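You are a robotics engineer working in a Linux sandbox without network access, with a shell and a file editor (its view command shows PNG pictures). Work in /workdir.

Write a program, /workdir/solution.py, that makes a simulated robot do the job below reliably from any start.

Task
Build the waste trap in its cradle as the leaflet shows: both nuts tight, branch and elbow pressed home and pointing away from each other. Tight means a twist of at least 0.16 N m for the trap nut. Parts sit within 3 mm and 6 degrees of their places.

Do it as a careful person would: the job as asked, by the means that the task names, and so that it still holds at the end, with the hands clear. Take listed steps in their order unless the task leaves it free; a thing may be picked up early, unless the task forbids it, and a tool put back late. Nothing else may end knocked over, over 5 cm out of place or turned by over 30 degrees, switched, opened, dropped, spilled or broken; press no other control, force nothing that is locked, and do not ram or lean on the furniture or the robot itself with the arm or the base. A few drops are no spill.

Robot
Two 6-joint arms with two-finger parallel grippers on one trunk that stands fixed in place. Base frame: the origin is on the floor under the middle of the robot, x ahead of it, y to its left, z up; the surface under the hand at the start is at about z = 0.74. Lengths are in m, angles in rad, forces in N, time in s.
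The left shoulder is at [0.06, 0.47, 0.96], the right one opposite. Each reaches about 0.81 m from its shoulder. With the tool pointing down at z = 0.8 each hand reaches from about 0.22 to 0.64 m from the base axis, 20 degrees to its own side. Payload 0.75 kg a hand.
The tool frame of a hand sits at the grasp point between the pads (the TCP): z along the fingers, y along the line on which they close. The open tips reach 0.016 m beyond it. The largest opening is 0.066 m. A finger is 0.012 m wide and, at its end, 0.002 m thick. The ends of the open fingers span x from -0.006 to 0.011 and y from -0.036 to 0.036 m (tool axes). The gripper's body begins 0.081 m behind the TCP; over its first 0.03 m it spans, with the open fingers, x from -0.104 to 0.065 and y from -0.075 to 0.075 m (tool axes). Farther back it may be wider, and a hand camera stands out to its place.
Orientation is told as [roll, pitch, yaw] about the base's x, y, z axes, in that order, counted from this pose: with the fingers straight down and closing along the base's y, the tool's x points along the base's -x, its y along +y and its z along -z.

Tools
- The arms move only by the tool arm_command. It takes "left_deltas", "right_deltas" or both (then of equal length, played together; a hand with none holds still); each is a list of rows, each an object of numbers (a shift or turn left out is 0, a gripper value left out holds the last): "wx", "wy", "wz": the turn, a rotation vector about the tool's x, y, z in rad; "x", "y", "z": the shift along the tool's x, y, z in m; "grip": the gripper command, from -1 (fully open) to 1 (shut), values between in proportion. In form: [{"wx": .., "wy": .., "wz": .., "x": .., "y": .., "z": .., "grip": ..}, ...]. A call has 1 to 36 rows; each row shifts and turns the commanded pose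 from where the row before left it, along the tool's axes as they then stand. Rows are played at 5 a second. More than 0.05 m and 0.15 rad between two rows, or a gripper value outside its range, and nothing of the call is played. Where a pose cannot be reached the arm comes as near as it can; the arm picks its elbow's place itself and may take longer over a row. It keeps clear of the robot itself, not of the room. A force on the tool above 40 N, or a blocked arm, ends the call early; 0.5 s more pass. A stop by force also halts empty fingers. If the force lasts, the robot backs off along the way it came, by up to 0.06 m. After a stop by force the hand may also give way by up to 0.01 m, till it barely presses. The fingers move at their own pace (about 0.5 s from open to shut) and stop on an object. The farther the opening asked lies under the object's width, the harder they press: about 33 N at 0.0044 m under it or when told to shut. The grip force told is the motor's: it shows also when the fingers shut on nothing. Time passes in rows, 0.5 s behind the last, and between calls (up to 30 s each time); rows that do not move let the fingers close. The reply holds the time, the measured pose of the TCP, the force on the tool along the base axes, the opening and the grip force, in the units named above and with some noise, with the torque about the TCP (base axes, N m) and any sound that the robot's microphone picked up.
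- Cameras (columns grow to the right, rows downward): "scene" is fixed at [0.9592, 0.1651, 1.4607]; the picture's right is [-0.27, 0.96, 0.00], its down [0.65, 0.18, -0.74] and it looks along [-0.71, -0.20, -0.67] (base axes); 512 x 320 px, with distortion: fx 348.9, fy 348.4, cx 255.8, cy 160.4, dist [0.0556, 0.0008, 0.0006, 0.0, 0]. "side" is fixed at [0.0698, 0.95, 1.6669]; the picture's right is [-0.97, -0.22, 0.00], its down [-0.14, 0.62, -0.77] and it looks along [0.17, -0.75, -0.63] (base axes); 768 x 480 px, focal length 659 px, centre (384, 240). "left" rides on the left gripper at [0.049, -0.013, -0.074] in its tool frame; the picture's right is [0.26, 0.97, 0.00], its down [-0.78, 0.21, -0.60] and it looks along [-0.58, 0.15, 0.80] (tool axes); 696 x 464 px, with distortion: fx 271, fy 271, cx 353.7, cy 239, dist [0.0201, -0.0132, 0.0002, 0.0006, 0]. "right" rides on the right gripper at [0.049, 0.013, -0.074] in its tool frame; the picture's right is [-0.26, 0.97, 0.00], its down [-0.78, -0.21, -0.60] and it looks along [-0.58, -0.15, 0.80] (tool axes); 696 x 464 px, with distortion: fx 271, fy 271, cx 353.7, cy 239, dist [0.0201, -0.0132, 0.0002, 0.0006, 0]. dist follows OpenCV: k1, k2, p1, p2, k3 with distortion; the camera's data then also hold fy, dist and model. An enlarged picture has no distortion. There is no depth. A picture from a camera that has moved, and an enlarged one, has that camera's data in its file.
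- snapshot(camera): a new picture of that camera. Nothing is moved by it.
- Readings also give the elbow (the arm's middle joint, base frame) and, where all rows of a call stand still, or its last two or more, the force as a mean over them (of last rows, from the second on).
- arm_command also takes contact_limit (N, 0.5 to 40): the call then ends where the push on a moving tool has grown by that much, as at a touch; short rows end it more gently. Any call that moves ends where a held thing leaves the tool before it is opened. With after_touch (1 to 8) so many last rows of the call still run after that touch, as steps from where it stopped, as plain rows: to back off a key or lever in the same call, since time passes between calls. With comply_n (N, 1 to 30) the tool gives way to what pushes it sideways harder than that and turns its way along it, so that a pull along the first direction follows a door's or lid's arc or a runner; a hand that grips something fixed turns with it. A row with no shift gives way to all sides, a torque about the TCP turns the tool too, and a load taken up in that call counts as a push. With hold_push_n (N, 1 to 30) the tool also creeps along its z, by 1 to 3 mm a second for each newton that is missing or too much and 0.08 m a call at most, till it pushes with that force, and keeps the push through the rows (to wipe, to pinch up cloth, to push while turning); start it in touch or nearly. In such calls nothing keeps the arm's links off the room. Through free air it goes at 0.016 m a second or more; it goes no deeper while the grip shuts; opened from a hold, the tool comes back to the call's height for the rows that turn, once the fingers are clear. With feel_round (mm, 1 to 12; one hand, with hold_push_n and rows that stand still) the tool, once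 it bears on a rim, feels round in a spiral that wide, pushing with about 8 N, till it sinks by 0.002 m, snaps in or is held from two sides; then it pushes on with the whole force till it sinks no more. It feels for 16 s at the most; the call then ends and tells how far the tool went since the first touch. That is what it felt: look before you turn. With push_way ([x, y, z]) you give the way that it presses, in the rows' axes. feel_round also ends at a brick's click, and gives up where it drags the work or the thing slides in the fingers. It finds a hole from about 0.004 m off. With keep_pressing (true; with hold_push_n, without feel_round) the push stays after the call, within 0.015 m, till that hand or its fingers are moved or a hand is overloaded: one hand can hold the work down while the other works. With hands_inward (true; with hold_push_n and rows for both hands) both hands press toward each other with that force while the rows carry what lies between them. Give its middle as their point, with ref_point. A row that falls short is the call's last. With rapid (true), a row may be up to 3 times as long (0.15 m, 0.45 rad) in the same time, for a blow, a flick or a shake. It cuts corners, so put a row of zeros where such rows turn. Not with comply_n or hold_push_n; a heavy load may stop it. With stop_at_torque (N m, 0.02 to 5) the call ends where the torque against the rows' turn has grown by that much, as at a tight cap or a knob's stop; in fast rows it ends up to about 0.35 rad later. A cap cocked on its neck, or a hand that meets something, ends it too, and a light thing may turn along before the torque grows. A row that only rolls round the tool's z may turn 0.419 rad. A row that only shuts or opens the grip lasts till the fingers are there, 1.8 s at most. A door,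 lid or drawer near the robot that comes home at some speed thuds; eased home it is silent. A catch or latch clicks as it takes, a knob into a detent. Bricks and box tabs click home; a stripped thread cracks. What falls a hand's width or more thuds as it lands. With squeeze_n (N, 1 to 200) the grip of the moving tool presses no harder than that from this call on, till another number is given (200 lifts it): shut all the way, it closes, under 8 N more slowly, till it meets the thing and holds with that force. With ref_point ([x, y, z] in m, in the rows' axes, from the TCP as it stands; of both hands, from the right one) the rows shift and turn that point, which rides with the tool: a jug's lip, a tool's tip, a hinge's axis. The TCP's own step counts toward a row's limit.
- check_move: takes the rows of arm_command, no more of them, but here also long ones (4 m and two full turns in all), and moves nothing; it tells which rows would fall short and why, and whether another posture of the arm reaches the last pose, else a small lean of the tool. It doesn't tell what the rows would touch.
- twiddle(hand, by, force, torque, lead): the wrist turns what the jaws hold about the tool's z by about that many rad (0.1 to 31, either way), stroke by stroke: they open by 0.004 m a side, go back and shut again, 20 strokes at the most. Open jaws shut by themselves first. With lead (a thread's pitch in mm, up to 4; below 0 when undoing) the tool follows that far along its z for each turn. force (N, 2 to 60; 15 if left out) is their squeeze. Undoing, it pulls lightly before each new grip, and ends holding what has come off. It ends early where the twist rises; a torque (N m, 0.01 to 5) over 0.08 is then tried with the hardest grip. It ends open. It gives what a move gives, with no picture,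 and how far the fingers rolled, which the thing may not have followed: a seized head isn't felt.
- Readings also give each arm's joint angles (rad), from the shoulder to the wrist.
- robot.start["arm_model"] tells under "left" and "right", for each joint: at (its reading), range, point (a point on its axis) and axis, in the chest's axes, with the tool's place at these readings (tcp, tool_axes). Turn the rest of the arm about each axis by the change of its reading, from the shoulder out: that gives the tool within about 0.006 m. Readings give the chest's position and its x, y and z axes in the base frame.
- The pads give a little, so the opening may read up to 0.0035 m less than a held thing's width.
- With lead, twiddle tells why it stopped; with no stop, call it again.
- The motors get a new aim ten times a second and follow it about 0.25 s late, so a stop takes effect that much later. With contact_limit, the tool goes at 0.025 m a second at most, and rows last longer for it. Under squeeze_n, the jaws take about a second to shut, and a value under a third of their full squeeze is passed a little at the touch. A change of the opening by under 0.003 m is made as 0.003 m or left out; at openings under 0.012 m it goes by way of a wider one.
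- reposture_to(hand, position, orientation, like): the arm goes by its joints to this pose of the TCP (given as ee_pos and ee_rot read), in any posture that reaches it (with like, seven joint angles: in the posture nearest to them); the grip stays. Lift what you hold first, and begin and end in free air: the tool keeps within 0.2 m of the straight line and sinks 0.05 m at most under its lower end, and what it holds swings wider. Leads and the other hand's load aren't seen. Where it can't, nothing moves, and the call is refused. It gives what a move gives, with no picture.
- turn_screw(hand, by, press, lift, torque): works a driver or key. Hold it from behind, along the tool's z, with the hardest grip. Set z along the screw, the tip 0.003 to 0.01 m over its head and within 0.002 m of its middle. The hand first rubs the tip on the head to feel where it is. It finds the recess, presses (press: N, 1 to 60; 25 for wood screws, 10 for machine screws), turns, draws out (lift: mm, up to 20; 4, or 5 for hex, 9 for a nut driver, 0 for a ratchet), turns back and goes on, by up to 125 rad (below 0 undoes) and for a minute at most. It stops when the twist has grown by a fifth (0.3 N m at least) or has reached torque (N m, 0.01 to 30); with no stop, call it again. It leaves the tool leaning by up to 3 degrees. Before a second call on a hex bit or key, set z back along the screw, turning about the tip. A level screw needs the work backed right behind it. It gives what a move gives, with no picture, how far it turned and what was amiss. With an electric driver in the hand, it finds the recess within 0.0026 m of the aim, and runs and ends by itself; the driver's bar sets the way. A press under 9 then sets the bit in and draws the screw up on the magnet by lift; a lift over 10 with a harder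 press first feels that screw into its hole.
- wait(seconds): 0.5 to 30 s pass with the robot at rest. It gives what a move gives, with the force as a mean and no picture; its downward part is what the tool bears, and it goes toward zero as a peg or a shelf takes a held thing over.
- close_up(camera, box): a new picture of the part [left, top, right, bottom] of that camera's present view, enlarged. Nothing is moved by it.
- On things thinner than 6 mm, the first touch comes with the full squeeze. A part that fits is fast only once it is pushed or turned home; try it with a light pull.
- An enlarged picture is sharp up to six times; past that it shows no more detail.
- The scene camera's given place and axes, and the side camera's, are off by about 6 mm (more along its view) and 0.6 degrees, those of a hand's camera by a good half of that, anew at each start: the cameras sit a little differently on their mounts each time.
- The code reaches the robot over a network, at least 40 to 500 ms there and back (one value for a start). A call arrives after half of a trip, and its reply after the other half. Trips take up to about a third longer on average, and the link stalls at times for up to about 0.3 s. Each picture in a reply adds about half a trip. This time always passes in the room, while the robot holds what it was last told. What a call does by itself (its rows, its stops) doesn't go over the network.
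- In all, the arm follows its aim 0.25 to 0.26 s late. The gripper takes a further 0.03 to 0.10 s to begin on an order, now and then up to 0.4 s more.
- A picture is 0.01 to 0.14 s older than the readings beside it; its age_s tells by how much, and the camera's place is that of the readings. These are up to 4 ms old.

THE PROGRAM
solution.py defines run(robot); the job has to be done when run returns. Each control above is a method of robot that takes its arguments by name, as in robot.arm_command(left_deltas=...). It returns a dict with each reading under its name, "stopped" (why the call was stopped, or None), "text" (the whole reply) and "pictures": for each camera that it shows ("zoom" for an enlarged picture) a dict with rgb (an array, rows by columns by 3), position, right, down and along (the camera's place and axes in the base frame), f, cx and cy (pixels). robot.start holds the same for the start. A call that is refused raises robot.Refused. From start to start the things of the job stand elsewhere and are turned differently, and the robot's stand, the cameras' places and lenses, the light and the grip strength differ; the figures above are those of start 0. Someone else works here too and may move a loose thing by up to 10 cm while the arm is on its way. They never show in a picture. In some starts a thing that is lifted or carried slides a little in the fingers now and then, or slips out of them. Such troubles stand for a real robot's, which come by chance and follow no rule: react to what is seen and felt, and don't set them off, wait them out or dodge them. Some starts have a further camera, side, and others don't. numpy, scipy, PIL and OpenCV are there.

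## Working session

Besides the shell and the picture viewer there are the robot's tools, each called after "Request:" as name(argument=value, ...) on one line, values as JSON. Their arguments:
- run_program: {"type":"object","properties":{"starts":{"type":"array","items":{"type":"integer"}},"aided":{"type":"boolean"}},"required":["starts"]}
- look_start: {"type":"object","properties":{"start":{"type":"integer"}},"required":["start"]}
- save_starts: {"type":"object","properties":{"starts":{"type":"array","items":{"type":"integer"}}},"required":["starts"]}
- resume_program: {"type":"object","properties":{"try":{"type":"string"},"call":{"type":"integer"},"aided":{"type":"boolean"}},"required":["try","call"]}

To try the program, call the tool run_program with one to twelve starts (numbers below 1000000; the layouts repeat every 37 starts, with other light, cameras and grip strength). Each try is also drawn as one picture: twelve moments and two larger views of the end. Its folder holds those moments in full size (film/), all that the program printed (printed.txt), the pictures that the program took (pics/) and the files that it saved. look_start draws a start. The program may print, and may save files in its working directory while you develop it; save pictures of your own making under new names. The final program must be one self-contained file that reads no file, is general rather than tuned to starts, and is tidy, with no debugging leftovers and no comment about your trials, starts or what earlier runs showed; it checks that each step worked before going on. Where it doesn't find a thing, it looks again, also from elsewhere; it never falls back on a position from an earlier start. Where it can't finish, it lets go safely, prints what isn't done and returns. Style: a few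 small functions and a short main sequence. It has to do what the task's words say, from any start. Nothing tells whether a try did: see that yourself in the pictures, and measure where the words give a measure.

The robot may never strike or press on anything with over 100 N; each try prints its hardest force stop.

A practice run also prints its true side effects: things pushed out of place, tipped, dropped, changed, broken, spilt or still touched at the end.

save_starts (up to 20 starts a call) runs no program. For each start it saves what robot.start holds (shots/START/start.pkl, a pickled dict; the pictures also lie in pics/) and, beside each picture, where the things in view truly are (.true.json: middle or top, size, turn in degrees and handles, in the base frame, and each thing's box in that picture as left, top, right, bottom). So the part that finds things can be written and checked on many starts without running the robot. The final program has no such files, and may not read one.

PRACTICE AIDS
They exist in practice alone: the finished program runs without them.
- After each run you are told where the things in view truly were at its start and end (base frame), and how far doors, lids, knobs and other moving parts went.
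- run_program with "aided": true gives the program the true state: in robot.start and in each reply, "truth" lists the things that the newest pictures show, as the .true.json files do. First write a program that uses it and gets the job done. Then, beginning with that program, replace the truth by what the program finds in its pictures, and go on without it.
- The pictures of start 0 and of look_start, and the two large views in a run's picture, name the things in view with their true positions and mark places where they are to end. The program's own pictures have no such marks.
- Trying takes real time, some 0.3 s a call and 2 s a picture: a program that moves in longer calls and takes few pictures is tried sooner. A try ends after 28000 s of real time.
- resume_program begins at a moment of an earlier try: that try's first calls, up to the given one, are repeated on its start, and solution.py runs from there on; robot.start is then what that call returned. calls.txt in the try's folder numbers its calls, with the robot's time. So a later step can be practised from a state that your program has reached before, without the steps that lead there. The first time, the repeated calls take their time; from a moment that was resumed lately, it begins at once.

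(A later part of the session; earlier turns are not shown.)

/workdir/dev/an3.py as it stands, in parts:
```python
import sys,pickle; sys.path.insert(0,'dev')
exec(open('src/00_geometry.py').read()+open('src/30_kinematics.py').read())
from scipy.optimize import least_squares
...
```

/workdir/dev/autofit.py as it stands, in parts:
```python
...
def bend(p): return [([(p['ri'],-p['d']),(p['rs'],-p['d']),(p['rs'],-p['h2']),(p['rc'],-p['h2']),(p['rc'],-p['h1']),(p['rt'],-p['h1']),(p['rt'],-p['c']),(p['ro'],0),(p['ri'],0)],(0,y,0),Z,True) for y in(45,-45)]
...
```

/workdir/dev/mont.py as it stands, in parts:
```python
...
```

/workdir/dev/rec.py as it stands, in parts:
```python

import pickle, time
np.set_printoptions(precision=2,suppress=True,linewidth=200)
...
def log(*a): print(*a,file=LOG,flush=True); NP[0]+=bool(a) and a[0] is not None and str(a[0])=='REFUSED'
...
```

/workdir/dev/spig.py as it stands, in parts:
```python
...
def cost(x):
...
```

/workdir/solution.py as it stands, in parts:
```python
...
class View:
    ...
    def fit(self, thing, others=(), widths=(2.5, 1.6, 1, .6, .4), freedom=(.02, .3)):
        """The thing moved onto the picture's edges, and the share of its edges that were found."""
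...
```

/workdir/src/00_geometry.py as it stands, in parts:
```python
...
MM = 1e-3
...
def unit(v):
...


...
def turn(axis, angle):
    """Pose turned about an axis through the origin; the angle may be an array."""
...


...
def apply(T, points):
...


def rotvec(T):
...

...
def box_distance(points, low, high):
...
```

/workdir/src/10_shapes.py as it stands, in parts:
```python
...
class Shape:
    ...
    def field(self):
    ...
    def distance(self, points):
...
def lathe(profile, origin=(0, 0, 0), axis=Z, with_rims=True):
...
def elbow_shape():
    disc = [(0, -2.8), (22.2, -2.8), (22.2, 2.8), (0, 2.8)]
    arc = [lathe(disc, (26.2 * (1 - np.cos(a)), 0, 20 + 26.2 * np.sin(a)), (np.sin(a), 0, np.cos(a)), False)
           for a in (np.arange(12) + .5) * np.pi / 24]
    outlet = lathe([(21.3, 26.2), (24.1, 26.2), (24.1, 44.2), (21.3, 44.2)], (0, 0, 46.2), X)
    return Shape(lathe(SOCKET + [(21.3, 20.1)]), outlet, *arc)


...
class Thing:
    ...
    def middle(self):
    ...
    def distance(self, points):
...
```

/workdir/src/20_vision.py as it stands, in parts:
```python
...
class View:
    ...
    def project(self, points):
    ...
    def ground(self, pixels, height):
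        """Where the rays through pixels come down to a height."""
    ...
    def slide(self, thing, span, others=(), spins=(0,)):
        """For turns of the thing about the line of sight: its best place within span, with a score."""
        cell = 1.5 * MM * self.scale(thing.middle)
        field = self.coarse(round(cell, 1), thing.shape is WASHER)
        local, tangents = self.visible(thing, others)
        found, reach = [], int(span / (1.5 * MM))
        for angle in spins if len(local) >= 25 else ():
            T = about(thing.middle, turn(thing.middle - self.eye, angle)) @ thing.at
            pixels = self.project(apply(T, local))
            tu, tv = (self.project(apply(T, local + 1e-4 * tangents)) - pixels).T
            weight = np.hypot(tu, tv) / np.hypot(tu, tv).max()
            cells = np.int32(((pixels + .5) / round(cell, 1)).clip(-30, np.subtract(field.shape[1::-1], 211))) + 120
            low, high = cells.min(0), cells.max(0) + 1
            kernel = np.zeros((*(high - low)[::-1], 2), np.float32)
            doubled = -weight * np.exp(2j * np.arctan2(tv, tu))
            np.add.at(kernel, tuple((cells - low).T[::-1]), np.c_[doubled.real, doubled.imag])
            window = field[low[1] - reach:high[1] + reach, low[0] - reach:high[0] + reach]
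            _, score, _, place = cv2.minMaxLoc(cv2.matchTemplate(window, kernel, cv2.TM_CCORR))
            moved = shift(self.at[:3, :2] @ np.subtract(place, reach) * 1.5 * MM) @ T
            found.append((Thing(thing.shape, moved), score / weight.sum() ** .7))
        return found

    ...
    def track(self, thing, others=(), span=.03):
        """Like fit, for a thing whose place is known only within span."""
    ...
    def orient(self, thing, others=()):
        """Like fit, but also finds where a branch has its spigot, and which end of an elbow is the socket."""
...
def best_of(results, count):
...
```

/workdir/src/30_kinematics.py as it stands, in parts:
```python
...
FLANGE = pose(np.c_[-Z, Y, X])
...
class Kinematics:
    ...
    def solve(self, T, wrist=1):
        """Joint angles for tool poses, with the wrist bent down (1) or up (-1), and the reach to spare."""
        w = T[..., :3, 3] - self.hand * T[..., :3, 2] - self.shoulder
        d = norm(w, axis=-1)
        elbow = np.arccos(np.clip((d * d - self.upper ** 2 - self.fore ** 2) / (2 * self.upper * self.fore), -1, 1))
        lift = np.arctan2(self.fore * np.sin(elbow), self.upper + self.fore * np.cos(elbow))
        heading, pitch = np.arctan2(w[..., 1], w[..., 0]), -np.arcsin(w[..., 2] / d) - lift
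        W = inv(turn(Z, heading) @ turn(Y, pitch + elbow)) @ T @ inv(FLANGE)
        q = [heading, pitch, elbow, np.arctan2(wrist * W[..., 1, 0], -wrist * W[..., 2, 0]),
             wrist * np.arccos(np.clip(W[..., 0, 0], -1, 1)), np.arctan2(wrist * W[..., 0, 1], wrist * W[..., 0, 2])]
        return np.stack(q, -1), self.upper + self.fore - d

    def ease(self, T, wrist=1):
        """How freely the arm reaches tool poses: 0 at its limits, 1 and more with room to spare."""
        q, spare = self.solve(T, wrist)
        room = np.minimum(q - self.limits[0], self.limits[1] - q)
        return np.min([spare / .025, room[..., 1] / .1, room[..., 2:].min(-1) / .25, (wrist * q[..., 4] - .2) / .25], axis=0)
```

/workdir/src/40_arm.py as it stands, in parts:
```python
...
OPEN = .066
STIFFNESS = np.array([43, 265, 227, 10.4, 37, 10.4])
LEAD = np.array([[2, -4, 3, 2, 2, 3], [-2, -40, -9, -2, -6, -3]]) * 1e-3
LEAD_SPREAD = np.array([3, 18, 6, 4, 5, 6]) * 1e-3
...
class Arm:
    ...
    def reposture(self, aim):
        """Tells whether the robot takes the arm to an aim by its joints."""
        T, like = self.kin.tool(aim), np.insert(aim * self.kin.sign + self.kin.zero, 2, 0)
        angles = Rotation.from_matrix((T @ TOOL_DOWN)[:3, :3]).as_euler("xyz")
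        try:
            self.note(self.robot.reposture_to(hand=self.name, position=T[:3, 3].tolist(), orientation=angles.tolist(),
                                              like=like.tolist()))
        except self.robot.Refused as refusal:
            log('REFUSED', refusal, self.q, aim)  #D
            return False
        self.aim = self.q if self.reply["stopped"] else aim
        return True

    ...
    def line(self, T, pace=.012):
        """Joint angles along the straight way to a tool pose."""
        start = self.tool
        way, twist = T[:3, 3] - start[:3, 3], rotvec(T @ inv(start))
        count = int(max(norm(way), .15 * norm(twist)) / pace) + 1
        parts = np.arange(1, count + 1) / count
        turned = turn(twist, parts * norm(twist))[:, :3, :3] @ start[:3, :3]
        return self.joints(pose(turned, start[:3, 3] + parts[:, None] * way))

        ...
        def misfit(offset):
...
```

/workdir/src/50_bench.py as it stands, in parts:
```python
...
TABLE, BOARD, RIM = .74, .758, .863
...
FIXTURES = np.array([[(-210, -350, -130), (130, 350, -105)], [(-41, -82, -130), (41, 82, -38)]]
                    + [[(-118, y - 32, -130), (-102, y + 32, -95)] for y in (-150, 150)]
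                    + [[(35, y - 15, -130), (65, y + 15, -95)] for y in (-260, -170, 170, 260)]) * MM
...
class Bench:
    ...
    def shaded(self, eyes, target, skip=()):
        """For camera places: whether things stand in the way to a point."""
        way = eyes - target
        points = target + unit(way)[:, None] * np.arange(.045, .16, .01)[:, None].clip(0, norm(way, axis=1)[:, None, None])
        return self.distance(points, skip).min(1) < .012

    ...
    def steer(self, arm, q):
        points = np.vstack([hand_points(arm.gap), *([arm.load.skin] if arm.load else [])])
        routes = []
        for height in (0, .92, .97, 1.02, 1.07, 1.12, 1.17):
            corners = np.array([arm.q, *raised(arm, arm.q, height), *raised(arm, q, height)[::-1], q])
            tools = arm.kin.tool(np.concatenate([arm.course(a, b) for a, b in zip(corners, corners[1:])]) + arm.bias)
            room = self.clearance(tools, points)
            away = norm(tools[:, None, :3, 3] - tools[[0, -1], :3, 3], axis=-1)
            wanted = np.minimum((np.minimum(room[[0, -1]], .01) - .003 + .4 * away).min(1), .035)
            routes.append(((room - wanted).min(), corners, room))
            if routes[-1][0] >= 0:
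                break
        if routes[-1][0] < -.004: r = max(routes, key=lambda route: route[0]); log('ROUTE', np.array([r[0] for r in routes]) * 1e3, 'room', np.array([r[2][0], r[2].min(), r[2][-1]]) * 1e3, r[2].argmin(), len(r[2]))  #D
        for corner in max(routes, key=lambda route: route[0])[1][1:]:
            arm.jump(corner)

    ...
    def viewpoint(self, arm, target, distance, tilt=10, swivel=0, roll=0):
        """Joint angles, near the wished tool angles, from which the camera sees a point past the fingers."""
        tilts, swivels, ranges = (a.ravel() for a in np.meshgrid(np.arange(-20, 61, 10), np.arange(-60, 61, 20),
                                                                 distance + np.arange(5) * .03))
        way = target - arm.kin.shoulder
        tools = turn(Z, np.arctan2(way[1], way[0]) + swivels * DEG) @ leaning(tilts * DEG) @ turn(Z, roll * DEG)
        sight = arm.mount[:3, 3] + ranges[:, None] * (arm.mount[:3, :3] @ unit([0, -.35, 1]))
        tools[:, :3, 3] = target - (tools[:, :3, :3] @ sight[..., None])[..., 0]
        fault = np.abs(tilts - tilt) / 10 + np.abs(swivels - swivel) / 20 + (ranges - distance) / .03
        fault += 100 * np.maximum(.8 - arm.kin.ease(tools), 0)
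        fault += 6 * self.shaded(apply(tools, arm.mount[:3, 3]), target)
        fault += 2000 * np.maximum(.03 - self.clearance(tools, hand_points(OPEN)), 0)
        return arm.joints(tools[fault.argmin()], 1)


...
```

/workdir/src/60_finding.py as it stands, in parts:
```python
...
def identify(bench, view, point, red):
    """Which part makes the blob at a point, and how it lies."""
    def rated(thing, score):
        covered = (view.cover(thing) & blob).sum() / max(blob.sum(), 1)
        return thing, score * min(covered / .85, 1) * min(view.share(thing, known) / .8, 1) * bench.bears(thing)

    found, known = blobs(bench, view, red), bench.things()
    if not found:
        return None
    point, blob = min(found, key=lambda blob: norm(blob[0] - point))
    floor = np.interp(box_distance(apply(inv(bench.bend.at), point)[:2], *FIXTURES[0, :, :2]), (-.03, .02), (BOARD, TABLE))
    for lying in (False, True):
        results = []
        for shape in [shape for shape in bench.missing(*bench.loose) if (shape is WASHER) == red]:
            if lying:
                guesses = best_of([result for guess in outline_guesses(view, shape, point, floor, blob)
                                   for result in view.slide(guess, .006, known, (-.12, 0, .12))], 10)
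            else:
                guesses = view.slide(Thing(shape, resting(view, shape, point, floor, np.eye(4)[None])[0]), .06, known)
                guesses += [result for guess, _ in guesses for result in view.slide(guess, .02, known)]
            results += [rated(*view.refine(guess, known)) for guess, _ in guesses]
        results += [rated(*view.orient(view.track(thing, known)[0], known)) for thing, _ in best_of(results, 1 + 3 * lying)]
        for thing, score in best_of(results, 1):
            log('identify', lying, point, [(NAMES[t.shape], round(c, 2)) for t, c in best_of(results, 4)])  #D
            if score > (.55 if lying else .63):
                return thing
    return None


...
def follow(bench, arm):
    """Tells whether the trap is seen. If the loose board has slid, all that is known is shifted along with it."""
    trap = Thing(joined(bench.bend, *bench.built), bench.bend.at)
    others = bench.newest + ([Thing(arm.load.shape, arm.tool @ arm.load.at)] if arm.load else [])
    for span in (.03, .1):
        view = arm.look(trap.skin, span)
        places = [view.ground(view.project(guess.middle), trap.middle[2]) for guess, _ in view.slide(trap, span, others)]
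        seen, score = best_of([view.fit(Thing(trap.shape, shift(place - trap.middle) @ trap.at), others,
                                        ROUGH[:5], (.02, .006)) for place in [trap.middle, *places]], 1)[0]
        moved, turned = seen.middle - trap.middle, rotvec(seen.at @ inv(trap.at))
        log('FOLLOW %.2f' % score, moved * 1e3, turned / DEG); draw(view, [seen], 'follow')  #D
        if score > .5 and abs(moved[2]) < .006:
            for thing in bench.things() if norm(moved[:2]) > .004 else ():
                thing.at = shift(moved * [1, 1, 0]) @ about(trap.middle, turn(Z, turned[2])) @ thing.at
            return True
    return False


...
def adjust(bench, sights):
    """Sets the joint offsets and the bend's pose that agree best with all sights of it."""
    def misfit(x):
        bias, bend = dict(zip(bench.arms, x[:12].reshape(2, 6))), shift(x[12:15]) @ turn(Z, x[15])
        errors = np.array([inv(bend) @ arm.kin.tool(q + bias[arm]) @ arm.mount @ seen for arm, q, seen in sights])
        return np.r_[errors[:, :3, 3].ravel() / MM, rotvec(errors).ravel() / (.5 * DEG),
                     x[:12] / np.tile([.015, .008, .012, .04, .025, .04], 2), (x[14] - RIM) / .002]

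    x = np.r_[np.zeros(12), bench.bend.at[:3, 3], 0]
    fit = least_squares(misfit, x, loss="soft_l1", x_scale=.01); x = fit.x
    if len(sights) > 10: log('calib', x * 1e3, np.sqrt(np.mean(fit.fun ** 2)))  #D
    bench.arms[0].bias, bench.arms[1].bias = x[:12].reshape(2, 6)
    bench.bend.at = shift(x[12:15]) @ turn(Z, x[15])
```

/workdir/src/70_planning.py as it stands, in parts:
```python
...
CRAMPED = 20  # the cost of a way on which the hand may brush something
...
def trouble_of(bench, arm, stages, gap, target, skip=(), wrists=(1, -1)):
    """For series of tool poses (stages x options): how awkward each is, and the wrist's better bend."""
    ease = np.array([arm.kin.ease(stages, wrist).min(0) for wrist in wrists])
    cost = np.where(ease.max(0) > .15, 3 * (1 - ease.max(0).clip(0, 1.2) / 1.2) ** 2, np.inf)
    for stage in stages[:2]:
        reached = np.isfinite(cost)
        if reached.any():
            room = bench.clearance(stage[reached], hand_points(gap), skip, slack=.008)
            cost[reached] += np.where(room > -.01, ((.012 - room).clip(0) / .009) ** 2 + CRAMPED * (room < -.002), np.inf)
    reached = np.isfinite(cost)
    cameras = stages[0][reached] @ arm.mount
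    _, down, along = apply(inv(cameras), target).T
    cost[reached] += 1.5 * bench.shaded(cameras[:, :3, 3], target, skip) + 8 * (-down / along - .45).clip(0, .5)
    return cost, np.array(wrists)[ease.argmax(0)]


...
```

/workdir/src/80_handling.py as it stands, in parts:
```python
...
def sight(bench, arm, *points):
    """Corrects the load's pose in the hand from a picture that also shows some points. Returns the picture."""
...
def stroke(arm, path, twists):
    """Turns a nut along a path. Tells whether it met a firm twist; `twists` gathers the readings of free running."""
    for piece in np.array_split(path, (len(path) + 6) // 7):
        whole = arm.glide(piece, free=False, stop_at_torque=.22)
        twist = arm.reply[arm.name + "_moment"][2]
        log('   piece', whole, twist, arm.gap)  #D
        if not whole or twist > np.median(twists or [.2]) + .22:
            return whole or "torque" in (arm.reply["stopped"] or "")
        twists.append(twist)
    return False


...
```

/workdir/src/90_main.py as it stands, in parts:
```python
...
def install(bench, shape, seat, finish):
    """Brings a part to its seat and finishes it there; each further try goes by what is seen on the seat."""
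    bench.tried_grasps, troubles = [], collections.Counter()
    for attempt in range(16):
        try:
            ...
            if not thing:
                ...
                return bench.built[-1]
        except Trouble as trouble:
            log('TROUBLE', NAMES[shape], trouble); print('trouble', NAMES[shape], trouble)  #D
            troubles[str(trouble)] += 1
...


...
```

```bash
cd /workdir; cat dev/offplan.py; cat dev/off.py; ls runs | tail -30; ls runs/044_start47 | head -30
```

```text
import os,sys,json,glob,pickle,time
sys.path.insert(0,'/workdir/dev')
for f in sorted(glob.glob('/workdir/src/*.py')): exec(compile(open(f).read(),f,'exec'))
np.set_printoptions(precision=1,suppress=True,linewidth=200)
OUT=[]
def log(*a): OUT.append(' '.join(map(str,a)))
NAMES={LONG_PIPE:'long',SHORT_PIPE:'short',WASHER:'washer',NUT:'nut',BRANCH:'branch',ELBOW:'elbow',BEND:'bend'}
SH={'long pipe':LONG_PIPE,'short pipe':SHORT_PIPE,'sealing washer':WASHER,'trap nut':NUT}
def things(n):
    out={}
    for f in glob.glob(f'/workdir/shots/{n}/pics/*.true.json'):
        for t in json.load(open(f))['things']: out[(t['name'],tuple(t['centre']))]=t
    return list(out.values())
class R: pass
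def bench_of(n):
    r=R(); r.start=pickle.load(open(f'/workdir/shots/{n}/start.pkl','rb')); b=Bench(r); ts=things(n)
    B=[t for t in ts if t['name']=='trap bend'][0]; b.bend.at=shift([*B['centre'][:2],RIM])
    for t in ts:
        if t['name'] in SH:
            sh=SH[t['name']]; b.loose.append(Thing(sh,shift(np.subtract(t['centre'],sh.middle))))
        elif t['name'] in('appliance branch','outlet elbow'):
            sh=BRANCH if 'branch' in t['name'] else ELBOW
            ups=UPS[sh] if sh is BRANCH else UPS[sh][:2] if t['tilt']>110 else UPS[sh][2:]
            R_=turn(Z,rng.uniform(0,6.3))@swing(unit(ups[rng.integers(len(ups))]),Z); T=R_@shift(-sh.middle)
            z=(.74 if t['centre'][2]<.765 else BOARD)-apply(T,sh.skin)[:,2].min()
            b.loose.append(Thing(sh,shift([*t['centre'][:2],z])@T))
    return b,ts
rng=np.random.default_rng(int(os.environ.get('SEED',0)))
UPS={BRANCH:[(-.29,.955,.03),(-.29,-.955,.03)],ELBOW:[(.685,.253,-.683),(.685,-.253,-.683),(.19,.96,-.19),(.19,-.96,-.19)]}
if __name__=='__main__':
  for n in map(int,sys.argv[1:]):
    t0=time.time(); b,ts=bench_of(n); line=[]
    LAST=[0]
    def tr(sh,seat):
        LAST[0]=seat
        c=sorted([t for t in b.loose if t.shape is sh],key=lambda t:norm(t.middle-apply(seat.base.at,seat.mouth))-((plan(b,t,seat) or Grasp(0,0,0,1,99)).cost<CRAMPED))
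        yaw=np.eye(4)
        if c:
            th=c[0]; s=''
            for k in range(3):
                g=plan(b,th,seat)
                if g and (g.cost<CRAMPED or k==2):
                    w=OUT[-1].split(); s+=f'{w[1][:2]}{w[2][0]} {w[4]}/{w[6]}/{w[8]}'; 
                    yaw=pose((placing(b,g.arm,g.at[None],g.width,seat,(th,))[1][0]@inv(g.at))[:3,:3]); break
                sps=spare_seats(b,th); gs=[plan(b,th,sp) for sp in sps]
                for sp in [sps[np.argmin([g.cost+.5*i if g else np.inf for i,g in enumerate(gs)])]]:
                    g=plan(b,th,sp)
                    if g: w=OUT[-1].split(); th.at=placing(b,g.arm,g.at[None],g.width,sp,(th,))[1][0]@inv(g.at); s+=f'R{w[2][0]}{w[4]}>'; break
                else: s+=f'{NAMES[sh]} FAIL {th.middle*1e3}'; break
            line.append(s); b.loose.remove(th)
        else: line.append('-')
        th=Thing(sh,shift(apply(seat.base.at,seat.mouth)-seat.depth*Z+seat.rest[:3,3])@yaw); b.built.append(th); return th
    def sw(th,angle):
        g=swing_plan(b,th,LAST[0],angle)
        if g: w=OUT[-1].replace('[',' ').split(); line.append(f'[{w[2][0]} {w[3]}:{w[5]}/{w[7]} c{w[8]} z{w[-1][:2]}]'); return g.swing
        line.append('swing FAIL'); return angle
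    pipes=[tr(sh,Seat(b.bend,np.array([0,.045*w,0]),.03)) for sh,w in((LONG_PIPE,1),(SHORT_PIPE,-1))]
    for p,L in zip(pipes,(.105,.072)): tr(WASHER,Seat(p,L*Z,L-.03))
    for p,L in zip(pipes,(.105,.072)):
        nut=tr(NUT,Seat(p,L*Z,L-.0475,.0094,shift(-.0195*Z))); sw(nut,-240*DEG); nut.at=shift(-.009*Z)@nut.at
    for p,L,sh,y in zip(pipes,(.105,.072),(BRANCH,ELBOW),(90*DEG,-90*DEG)):
        th=tr(sh,Seat(p,L*Z,.012,.008,turn(Z,y)))
        for k in range(4):
            a=wrap(y-yaw_of(th.at))+1e-6; d=sw(th,a); th.at=th.at@turn(Z,d)
            if abs(a-d)<.01: break
        if sh is BRANCH: g=poke_plan(b,th,.068,.028,.016,th); line.append(OUT[-1] if g else 'poke FAIL')
    print(n,'%.2f %.2f'%tuple(b.bend.at[:2,3]),'|'.join(line[int(os.environ.get('FROM',0)):]),'%.0fs'%(time.time()-t0),flush=True)
import sys,glob,pickle,time
sys.path.insert(0,'/workdir/dev')
for f in sorted(glob.glob('/workdir/src/*.py')): exec(compile(open(f).read(),f,'exec'))
from mont import mont
np.set_printoptions(precision=2,suppress=True,linewidth=200)
def log(*a): pass
def load(n,run='028'):
    d=pickle.load(open(f'/workdir/runs/{run}_start{n}/data.pkl','rb'))
    st=pickle.load(open(f'/workdir/shots/{n%37}/start.pkl','rb'))['pictures']
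    for v in d['views']: rgb=st[v['arm']]['rgb']; v['view']=View(v,v['at'],Arm.blind_spots(v['tool'],v['gap']),np.percentile(blueness(rgb)[rgb[...,1]>50],20))
    return d
def drawn(view,things,text=''):
    im=view.rgb[...,::-1].copy()
    for th in things:
        P,_=view.visible(th,[o for o in things if o is not th])
        for u in view.project(apply(th.at,P)): cv2.circle(im,tuple(np.rint(u*16).astype(int)),14,(0,255,0),-1,cv2.LINE_AA,4)
    for c in cv2.findContours(view.free,cv2.RETR_LIST,cv2.CHAIN_APPROX_SIMPLE)[0]: cv2.polylines(im,[c],True,(255,0,0))
    cv2.putText(im,text,(5,30),0,1,(0,255,255),2)
    return im
035_start23
036_start23
037_start23
038_start23
039_start23
040_start23
041_start1
041_start10
041_start12
041_start15
041_start20
041_start23
041_start3
041_start30
041_start4
041_start7
042_start10
043_start0
044_start39
044_start40
044_start42
044_start43
044_start45
044_start46
044_start47
044_start48
044_start49
044_start57
044_start60
044_start67
calls.txt
film
film.png
log.txt
pics
printed.txt
solution.py
state140.pkl
state178.pkl
state35.pkl
state471.pkl
state632.pkl
state783.pkl
state87.pkl
v004_bend.jpg
v040_wide.jpg
v041_ident.jpg
v044_relook.jpg
v045_wide.jpg
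v046_ident.jpg
v047_ident.jpg
v050_wide.jpg
v053_wide.jpg
v054_ident.jpg
v057_relook.jpg
v058_wide.jpg
v061_relook.jpg
v063_relook.jpg
v065_relook.jpg
v067_relook.jpg
```

```bash
cd /workdir; python3 - <<'EOF'
import re
def sub(f,a,b):
    s=open(f).read(); assert s.count(a)==1,(f,a,s.count(a)); open(f,'w').write(s.replace(a,b))
sub('src/40_arm.py',"""        except self.robot.Refused as refusal:
            log('REFUSED', refusal, self.q, aim)  #D""","""        except self.robot.Refused:
            log('REFUSED', sys.exc_info()[1], self.q, aim)  #D""")
s=open('src/50_bench.py').read()
s=re.sub(r"        if routes\[-1\]\[0\] < -\.004.*\n","        if routes[-1][0] < -.004: log('ROUTE', np.array([r[0] for r in routes]) * 1e3)  #D\n",s)
open('src/50_bench.py','w').write(s)
sub('src/50_bench.py',"routes.append(((room - wanted).min(), corners, room))","routes.append(((room - wanted).min(), corners))")
sub('src/60_finding.py',"""    fit = least_squares(misfit, x, loss="soft_l1", x_scale=.01); x = fit.x
    if len(sights) > 10: log('calib', x * 1e3, np.sqrt(np.mean(fit.fun ** 2)))  #D""","""    x = least_squares(misfit, x, loss="soft_l1", x_scale=.01).x
    if len(sights) > 10: log('calib', x * 1e3, np.sqrt(np.mean(misfit(x) ** 2)))  #D""")
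sub('dev/rec.py',"import pickle, time","import pickle, sys, time")
EOF
cat > dev/final.sh <<'EOF'
#!/bin/bash
# builds the final (stripped) program into $1 (default solution.py)
cd /workdir; out=${1:-solution.py}
python3 - "$out" <<'PY'
import sys,glob,re
text=''
for f in sorted(glob.glob('/workdir/src/*.py')):
    part=''.join(l for l in open(f) if not l.rstrip().endswith('#D')).strip('\n')
    text+=part+'\n\n\n'
text=text.rstrip('\n')+'\n'
compile(text,'solution','exec')
open(sys.argv[1],'w').write(text)
for i,l in enumerate(text.split('\n'),1):
    if len(l)>120: print('long',i,len(l),l.strip()[:70])
print(text.count('\n'),'lines')
PY
EOF
chmod +x dev/final.sh; dev/final.sh /tmp/final.py
cat > dev/lint.py <<'EOF'
import ast,sys,builtins,collections
src=open(sys.argv[1]).read(); tree=ast.parse(src)
loads=collections.Counter(n.id for n in ast.walk(tree) if isinstance(n,ast.Name) and isinstance(n.ctx,ast.Load))
attrs=collections.Counter(n.attr for n in ast.walk(tree) if isinstance(n,ast.Attribute) and isinstance(n.ctx,ast.Load))
top=set()
for n in tree.body:
    if isinstance(n,(ast.FunctionDef,ast.ClassDef)): top.add(n.name)
    elif isinstance(n,ast.Assign): top|={m.id for t in n.targets for m in ast.walk(t) if isinstance(m,ast.Name)}
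    elif isinstance(n,(ast.Import,ast.ImportFrom)): top|={(a.asname or a.name) for a in n.names}
print('unused top',[t for t in top if not loads[t]])
for c in tree.body:
    if isinstance(c,ast.ClassDef):
        for f in c.body:
            if isinstance(f,ast.FunctionDef) and not f.name.startswith('__') and not attrs[f.name]: print('unused method',c.name,f.name)
def check(f):
    st={n.id for n in ast.walk(f) if isinstance(n,ast.Name) and isinstance(n.ctx,ast.Store)}|{a.arg for n in ast.walk(f) if isinstance(n,ast.arguments) for a in n.args+n.kwonlyargs+[x for x in (n.vararg,n.kwarg) if x]}|{n.name for n in ast.walk(f) if isinstance(n,(ast.FunctionDef,ast.ExceptHandler)) and n.name and n is not f}
    ld={n.id for n in ast.walk(f) if isinstance(n,ast.Name) and isinstance(n.ctx,ast.Load)}
    for u in st-ld-{'_','self'}: print('unused local',f.name,u)
    for u in ld-st-top-set(dir(builtins)): print('UNDEFINED',f.name,u)
    for u in st&top: print('shadows',f.name,u)
    if f.end_lineno-f.lineno>28: print('long function',f.name,f.end_lineno-f.lineno+1)
for n in tree.body:
    for f in ([n] if isinstance(n,ast.FunctionDef) else [m for m in n.body if isinstance(m,ast.FunctionDef)] if isinstance(n,ast.ClassDef) else []): check(f)
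EOF
python3 dev/lint.py /tmp/final.py
```

```text
long 490 125 return np.min([spare / .025, room[..., 1] / .1, room[..., 2:].min(-1) 
long 751 123 points = target + unit(way)[:, None] * np.arange(.045, .16, .01)[:, No
long 861 123 floor = np.interp(box_distance(apply(inv(bench.bend.at), point)[:2], *
long 872 124 results += [rated(*view.orient(view.track(thing, known)[0], known)) fo
long 920 121 places = [view.ground(view.project(guess.middle), trap.middle[2]) for 
long 1116 122 cost[reached] += np.where(room > -.01, ((.012 - room).clip(0) / .009) 
1661 lines
unused top ['STIFFNESS', 'run']
shadows elbow_shape arc
shadows slide reach
shadows solve pitch
shadows line twist
shadows viewpoint sight
shadows stroke twist
```

```bash
cd /workdir; python3 - <<'EOF'
def sub(f,a,b):
    s=open(f).read(); assert s.count(a)==1,(f,a,s.count(a)); open(f,'w').write(s.replace(a,b))
sub('src/40_arm.py',"STIFFNESS = np.array([43, 265, 227, 10.4, 37, 10.4])\n","")
sub('src/30_kinematics.py',"""        return np.min([spare / .025, room[..., 1] / .1, room[..., 2:].min(-1) / .25, (wrist * q[..., 4] - .2) / .25], axis=0)""",
"""        bend = wrist * q[..., 4] - .2
        return np.min([spare / .025, room[..., 1] / .1, room[..., 2:].min(-1) / .25, bend / .25], axis=0)""")
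sub('src/50_bench.py',"""        way = eyes - target
        points = target + unit(way)[:, None] * np.arange(.045, .16, .01)[:, None].clip(0, norm(way, axis=1)[:, None, None])
        return self.distance(points, skip).min(1) < .012""","""        ways = (eyes - target)[:, None]
        points = target + unit(ways) * np.minimum(np.arange(.045, .16, .01), norm(ways, axis=-1))[..., None]
        return self.distance(points, skip).min(1) < .012""")
sub('src/60_finding.py',"""    floor = np.interp(box_distance(apply(inv(bench.bend.at), point)[:2], *FIXTURES[0, :, :2]), (-.03, .02), (BOARD, TABLE))
""","""    off_board = box_distance(apply(inv(bench.bend.at), point)[:2], *FIXTURES[0, :, :2])
    floor = np.interp(off_board, (-.03, .02), (BOARD, TABLE))
""")
sub('src/60_finding.py',"""        results += [rated(*view.orient(view.track(thing, known)[0], known)) for thing, _ in best_of(results, 1 + 3 * lying)]
""","""        for thing, _ in best_of(results, 4 if lying else 1):
            results.append(rated(*view.orient(view.track(thing, known)[0], known)))
""")
sub('src/60_finding.py',"""        places = [view.ground(view.project(guess.middle), trap.middle[2]) for guess, _ in view.slide(trap, span, others)]
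""","""        guesses = view.slide(trap, span, others)
        places = [view.ground(view.project(guess.middle), trap.middle[2]) for guess, _ in guesses]
""")
sub('src/70_planning.py',"""            cost[reached] += np.where(room > -.01, ((.012 - room).clip(0) / .009) ** 2 + CRAMPED * (room < -.002), np.inf)
""","""            tightness = ((.012 - room).clip(0) / .009) ** 2 + CRAMPED * (room < -.002)
            cost[reached] += np.where(room > -.01, tightness, np.inf)
""")
sub('src/10_shapes.py',"    arc = [lathe(disc,","    bow = [lathe(disc,")
sub('src/10_shapes.py',"outlet, *arc)","outlet, *bow)")
sub('src/20_vision.py',"found, reach = [], int(span / (1.5 * MM))","found, most = [], int(span / (1.5 * MM))")
sub('src/20_vision.py',"window = field[low[1] - reach:high[1] + reach, low[0] - reach:high[0] + reach]","window = field[low[1] - most:high[1] + most, low[0] - most:high[0] + most]")
sub('src/20_vision.py',"np.subtract(place, reach)","np.subtract(place, most)")
sub('src/30_kinematics.py',"""        heading, pitch = np.arctan2(w[..., 1], w[..., 0]), -np.arcsin(w[..., 2] / d) - lift
        W = inv(turn(Z, heading) @ turn(Y, pitch + elbow)) @ T @ inv(FLANGE)
        q = [heading, pitch, elbow,""","""        heading, dip = np.arctan2(w[..., 1], w[..., 0]), -np.arcsin(w[..., 2] / d) - lift
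        W = inv(turn(Z, heading) @ turn(Y, dip + elbow)) @ T @ inv(FLANGE)
        q = [heading, dip, elbow,""")
sub('src/40_arm.py',"""        way, twist = T[:3, 3] - start[:3, 3], rotvec(T @ inv(start))
        count = int(max(norm(way), .15 * norm(twist)) / pace) + 1
        parts = np.arange(1, count + 1) / count
        turned = turn(twist, parts * norm(twist))""","""        way, veer = T[:3, 3] - start[:3, 3], rotvec(T @ inv(start))
        count = int(max(norm(way), .15 * norm(veer)) / pace) + 1
        parts = np.arange(1, count + 1) / count
        turned = turn(veer, parts * norm(veer))""")
sub('src/50_bench.py',"        sight = arm.mount[:3, 3]","        ahead = arm.mount[:3, 3]")
sub('src/50_bench.py',"(tools[:, :3, :3] @ sight[..., None])","(tools[:, :3, :3] @ ahead[..., None])")
sub('src/80_handling.py',"""        twist = arm.reply[arm.name + "_moment"][2]
        log('   piece', whole, twist, arm.gap)  #D
        if not whole or twist > np.median(twists or [.2]) + .22:
            return whole or "torque" in (arm.reply["stopped"] or "")
        twists.append(twist)""","""        torque = arm.reply[arm.name + "_moment"][2]
        log('   piece', whole, torque, arm.gap)  #D
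        if not whole or torque > np.median(twists or [.2]) + .22:
            return whole or "torque" in (arm.reply["stopped"] or "")
        twists.append(torque)""")
EOF
grep -n STIFFNESS dev/*.py | head; dev/final.sh /tmp/final.py; python3 dev/lint.py /tmp/final.py; cd dev; time python3 offplan.py 13 14 16 17
```

```text
dev/x3.py:23:    q=arm.joints(T); arm.play([q+np.where(q>arm.q,arm.lead[0],arm.lead[1])*[0,1,1,0,0,0]+arm.kin.jacobian(q)[:3].T@(-F*Z)/STIFFNESS]*2)
dev/xlib.py:23:    q=arm.joints(T); arm.play([q+np.where(q>arm.q,arm.lead[0],arm.lead[1])*[0,1,1,0,0,0]+arm.kin.jacobian(q)[:3].T@(-F*Z)/STIFFNESS]*2)
1665 lines
unused top ['run']
13 0.45 0.00 lol 1.4/7/7|shr 2.0/15/15|wal 4.4/15/15|war 4.4/15/15|nul 2.1/15/15|[l -144:-240/22 c-1.2 z15]|nur 1.7/7/7|[r -115:-240/22 c-1.5 z15]|brl 2.2/60/28|[l -75:-75/22 c-3.4 z57]|poke left pitch 22 0.8|elr 2.4/90/47|[r 0:0/15 c-3.3 z33] 34s
14 0.40 0.05 lol 0.5/7/7|shl 1.3/-7/7|wal 4.3/7/7|wal 4.4/15/15|nul 2.1/15/15|[l -211:-240/22 c-1.8 z15]|nur 1.9/7/7|[r -115:-240/22 c-1.5 z15]|brr 3.7/-52/38|[l 0:0/-0 c-3.8 z57]|poke left pitch -0 0.2|elr 3.3/135/28|[r -30:-30/22 c-3.1 z12] 29s
16 0.45 0.00 lol 0.8/7/7|shr 2.0/15/15|wal 4.4/15/15|war 4.4/15/15|nul 2.1/15/15|[l -144:-240/22 c-1.2 z15]|nur 0.7/7/7|[r -115:-240/22 c-1.5 z15]|brl 2.8/82/14|[l -90:-90/22 c-3.4 z57]|poke left pitch 22 0.8|elr 3.7/97/47|[r 15:15/15 c-3.3 z33] 23s
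17 0.40 0.05 lol 0.5/7/7|shl 1.9/-37/37|wal 4.3/7/7|wal 4.4/15/15|nul 2.2/45/45|[l -211:-240/22 c-1.8 z15]|nur 1.9/7/7|[r -115:-240/22 c-1.5 z15]|brl 1.3/60/28|[l 0:0/-0 c-3.8 z57]|poke left pitch -0 0.2|ell 4.1/-90/43|[r 60:60/15 c-3.3 z33] 26s
real	1m53.061s
user	2m4.409s
sys	0m1.058s
```

```bash
cd /workdir; python3 - <<'EOF'
def sub(f,a,b):
    s=open(f).read(); assert s.count(a)==1,(f,a,s.count(a)); open(f,'w').write(s.replace(a,b))
sub('src/90_main.py',"""    except Trouble as trouble:
        step, *rest""","""    except (Trouble, robot.Refused) as trouble:
        step, *rest""")
EOF
dev/build.sh dev/rec.py dev/g.py; python3 -c "import ast;ast.parse(open('solution.py').read())"; cp -r src dev/src_045
```

```text
(no output)
```

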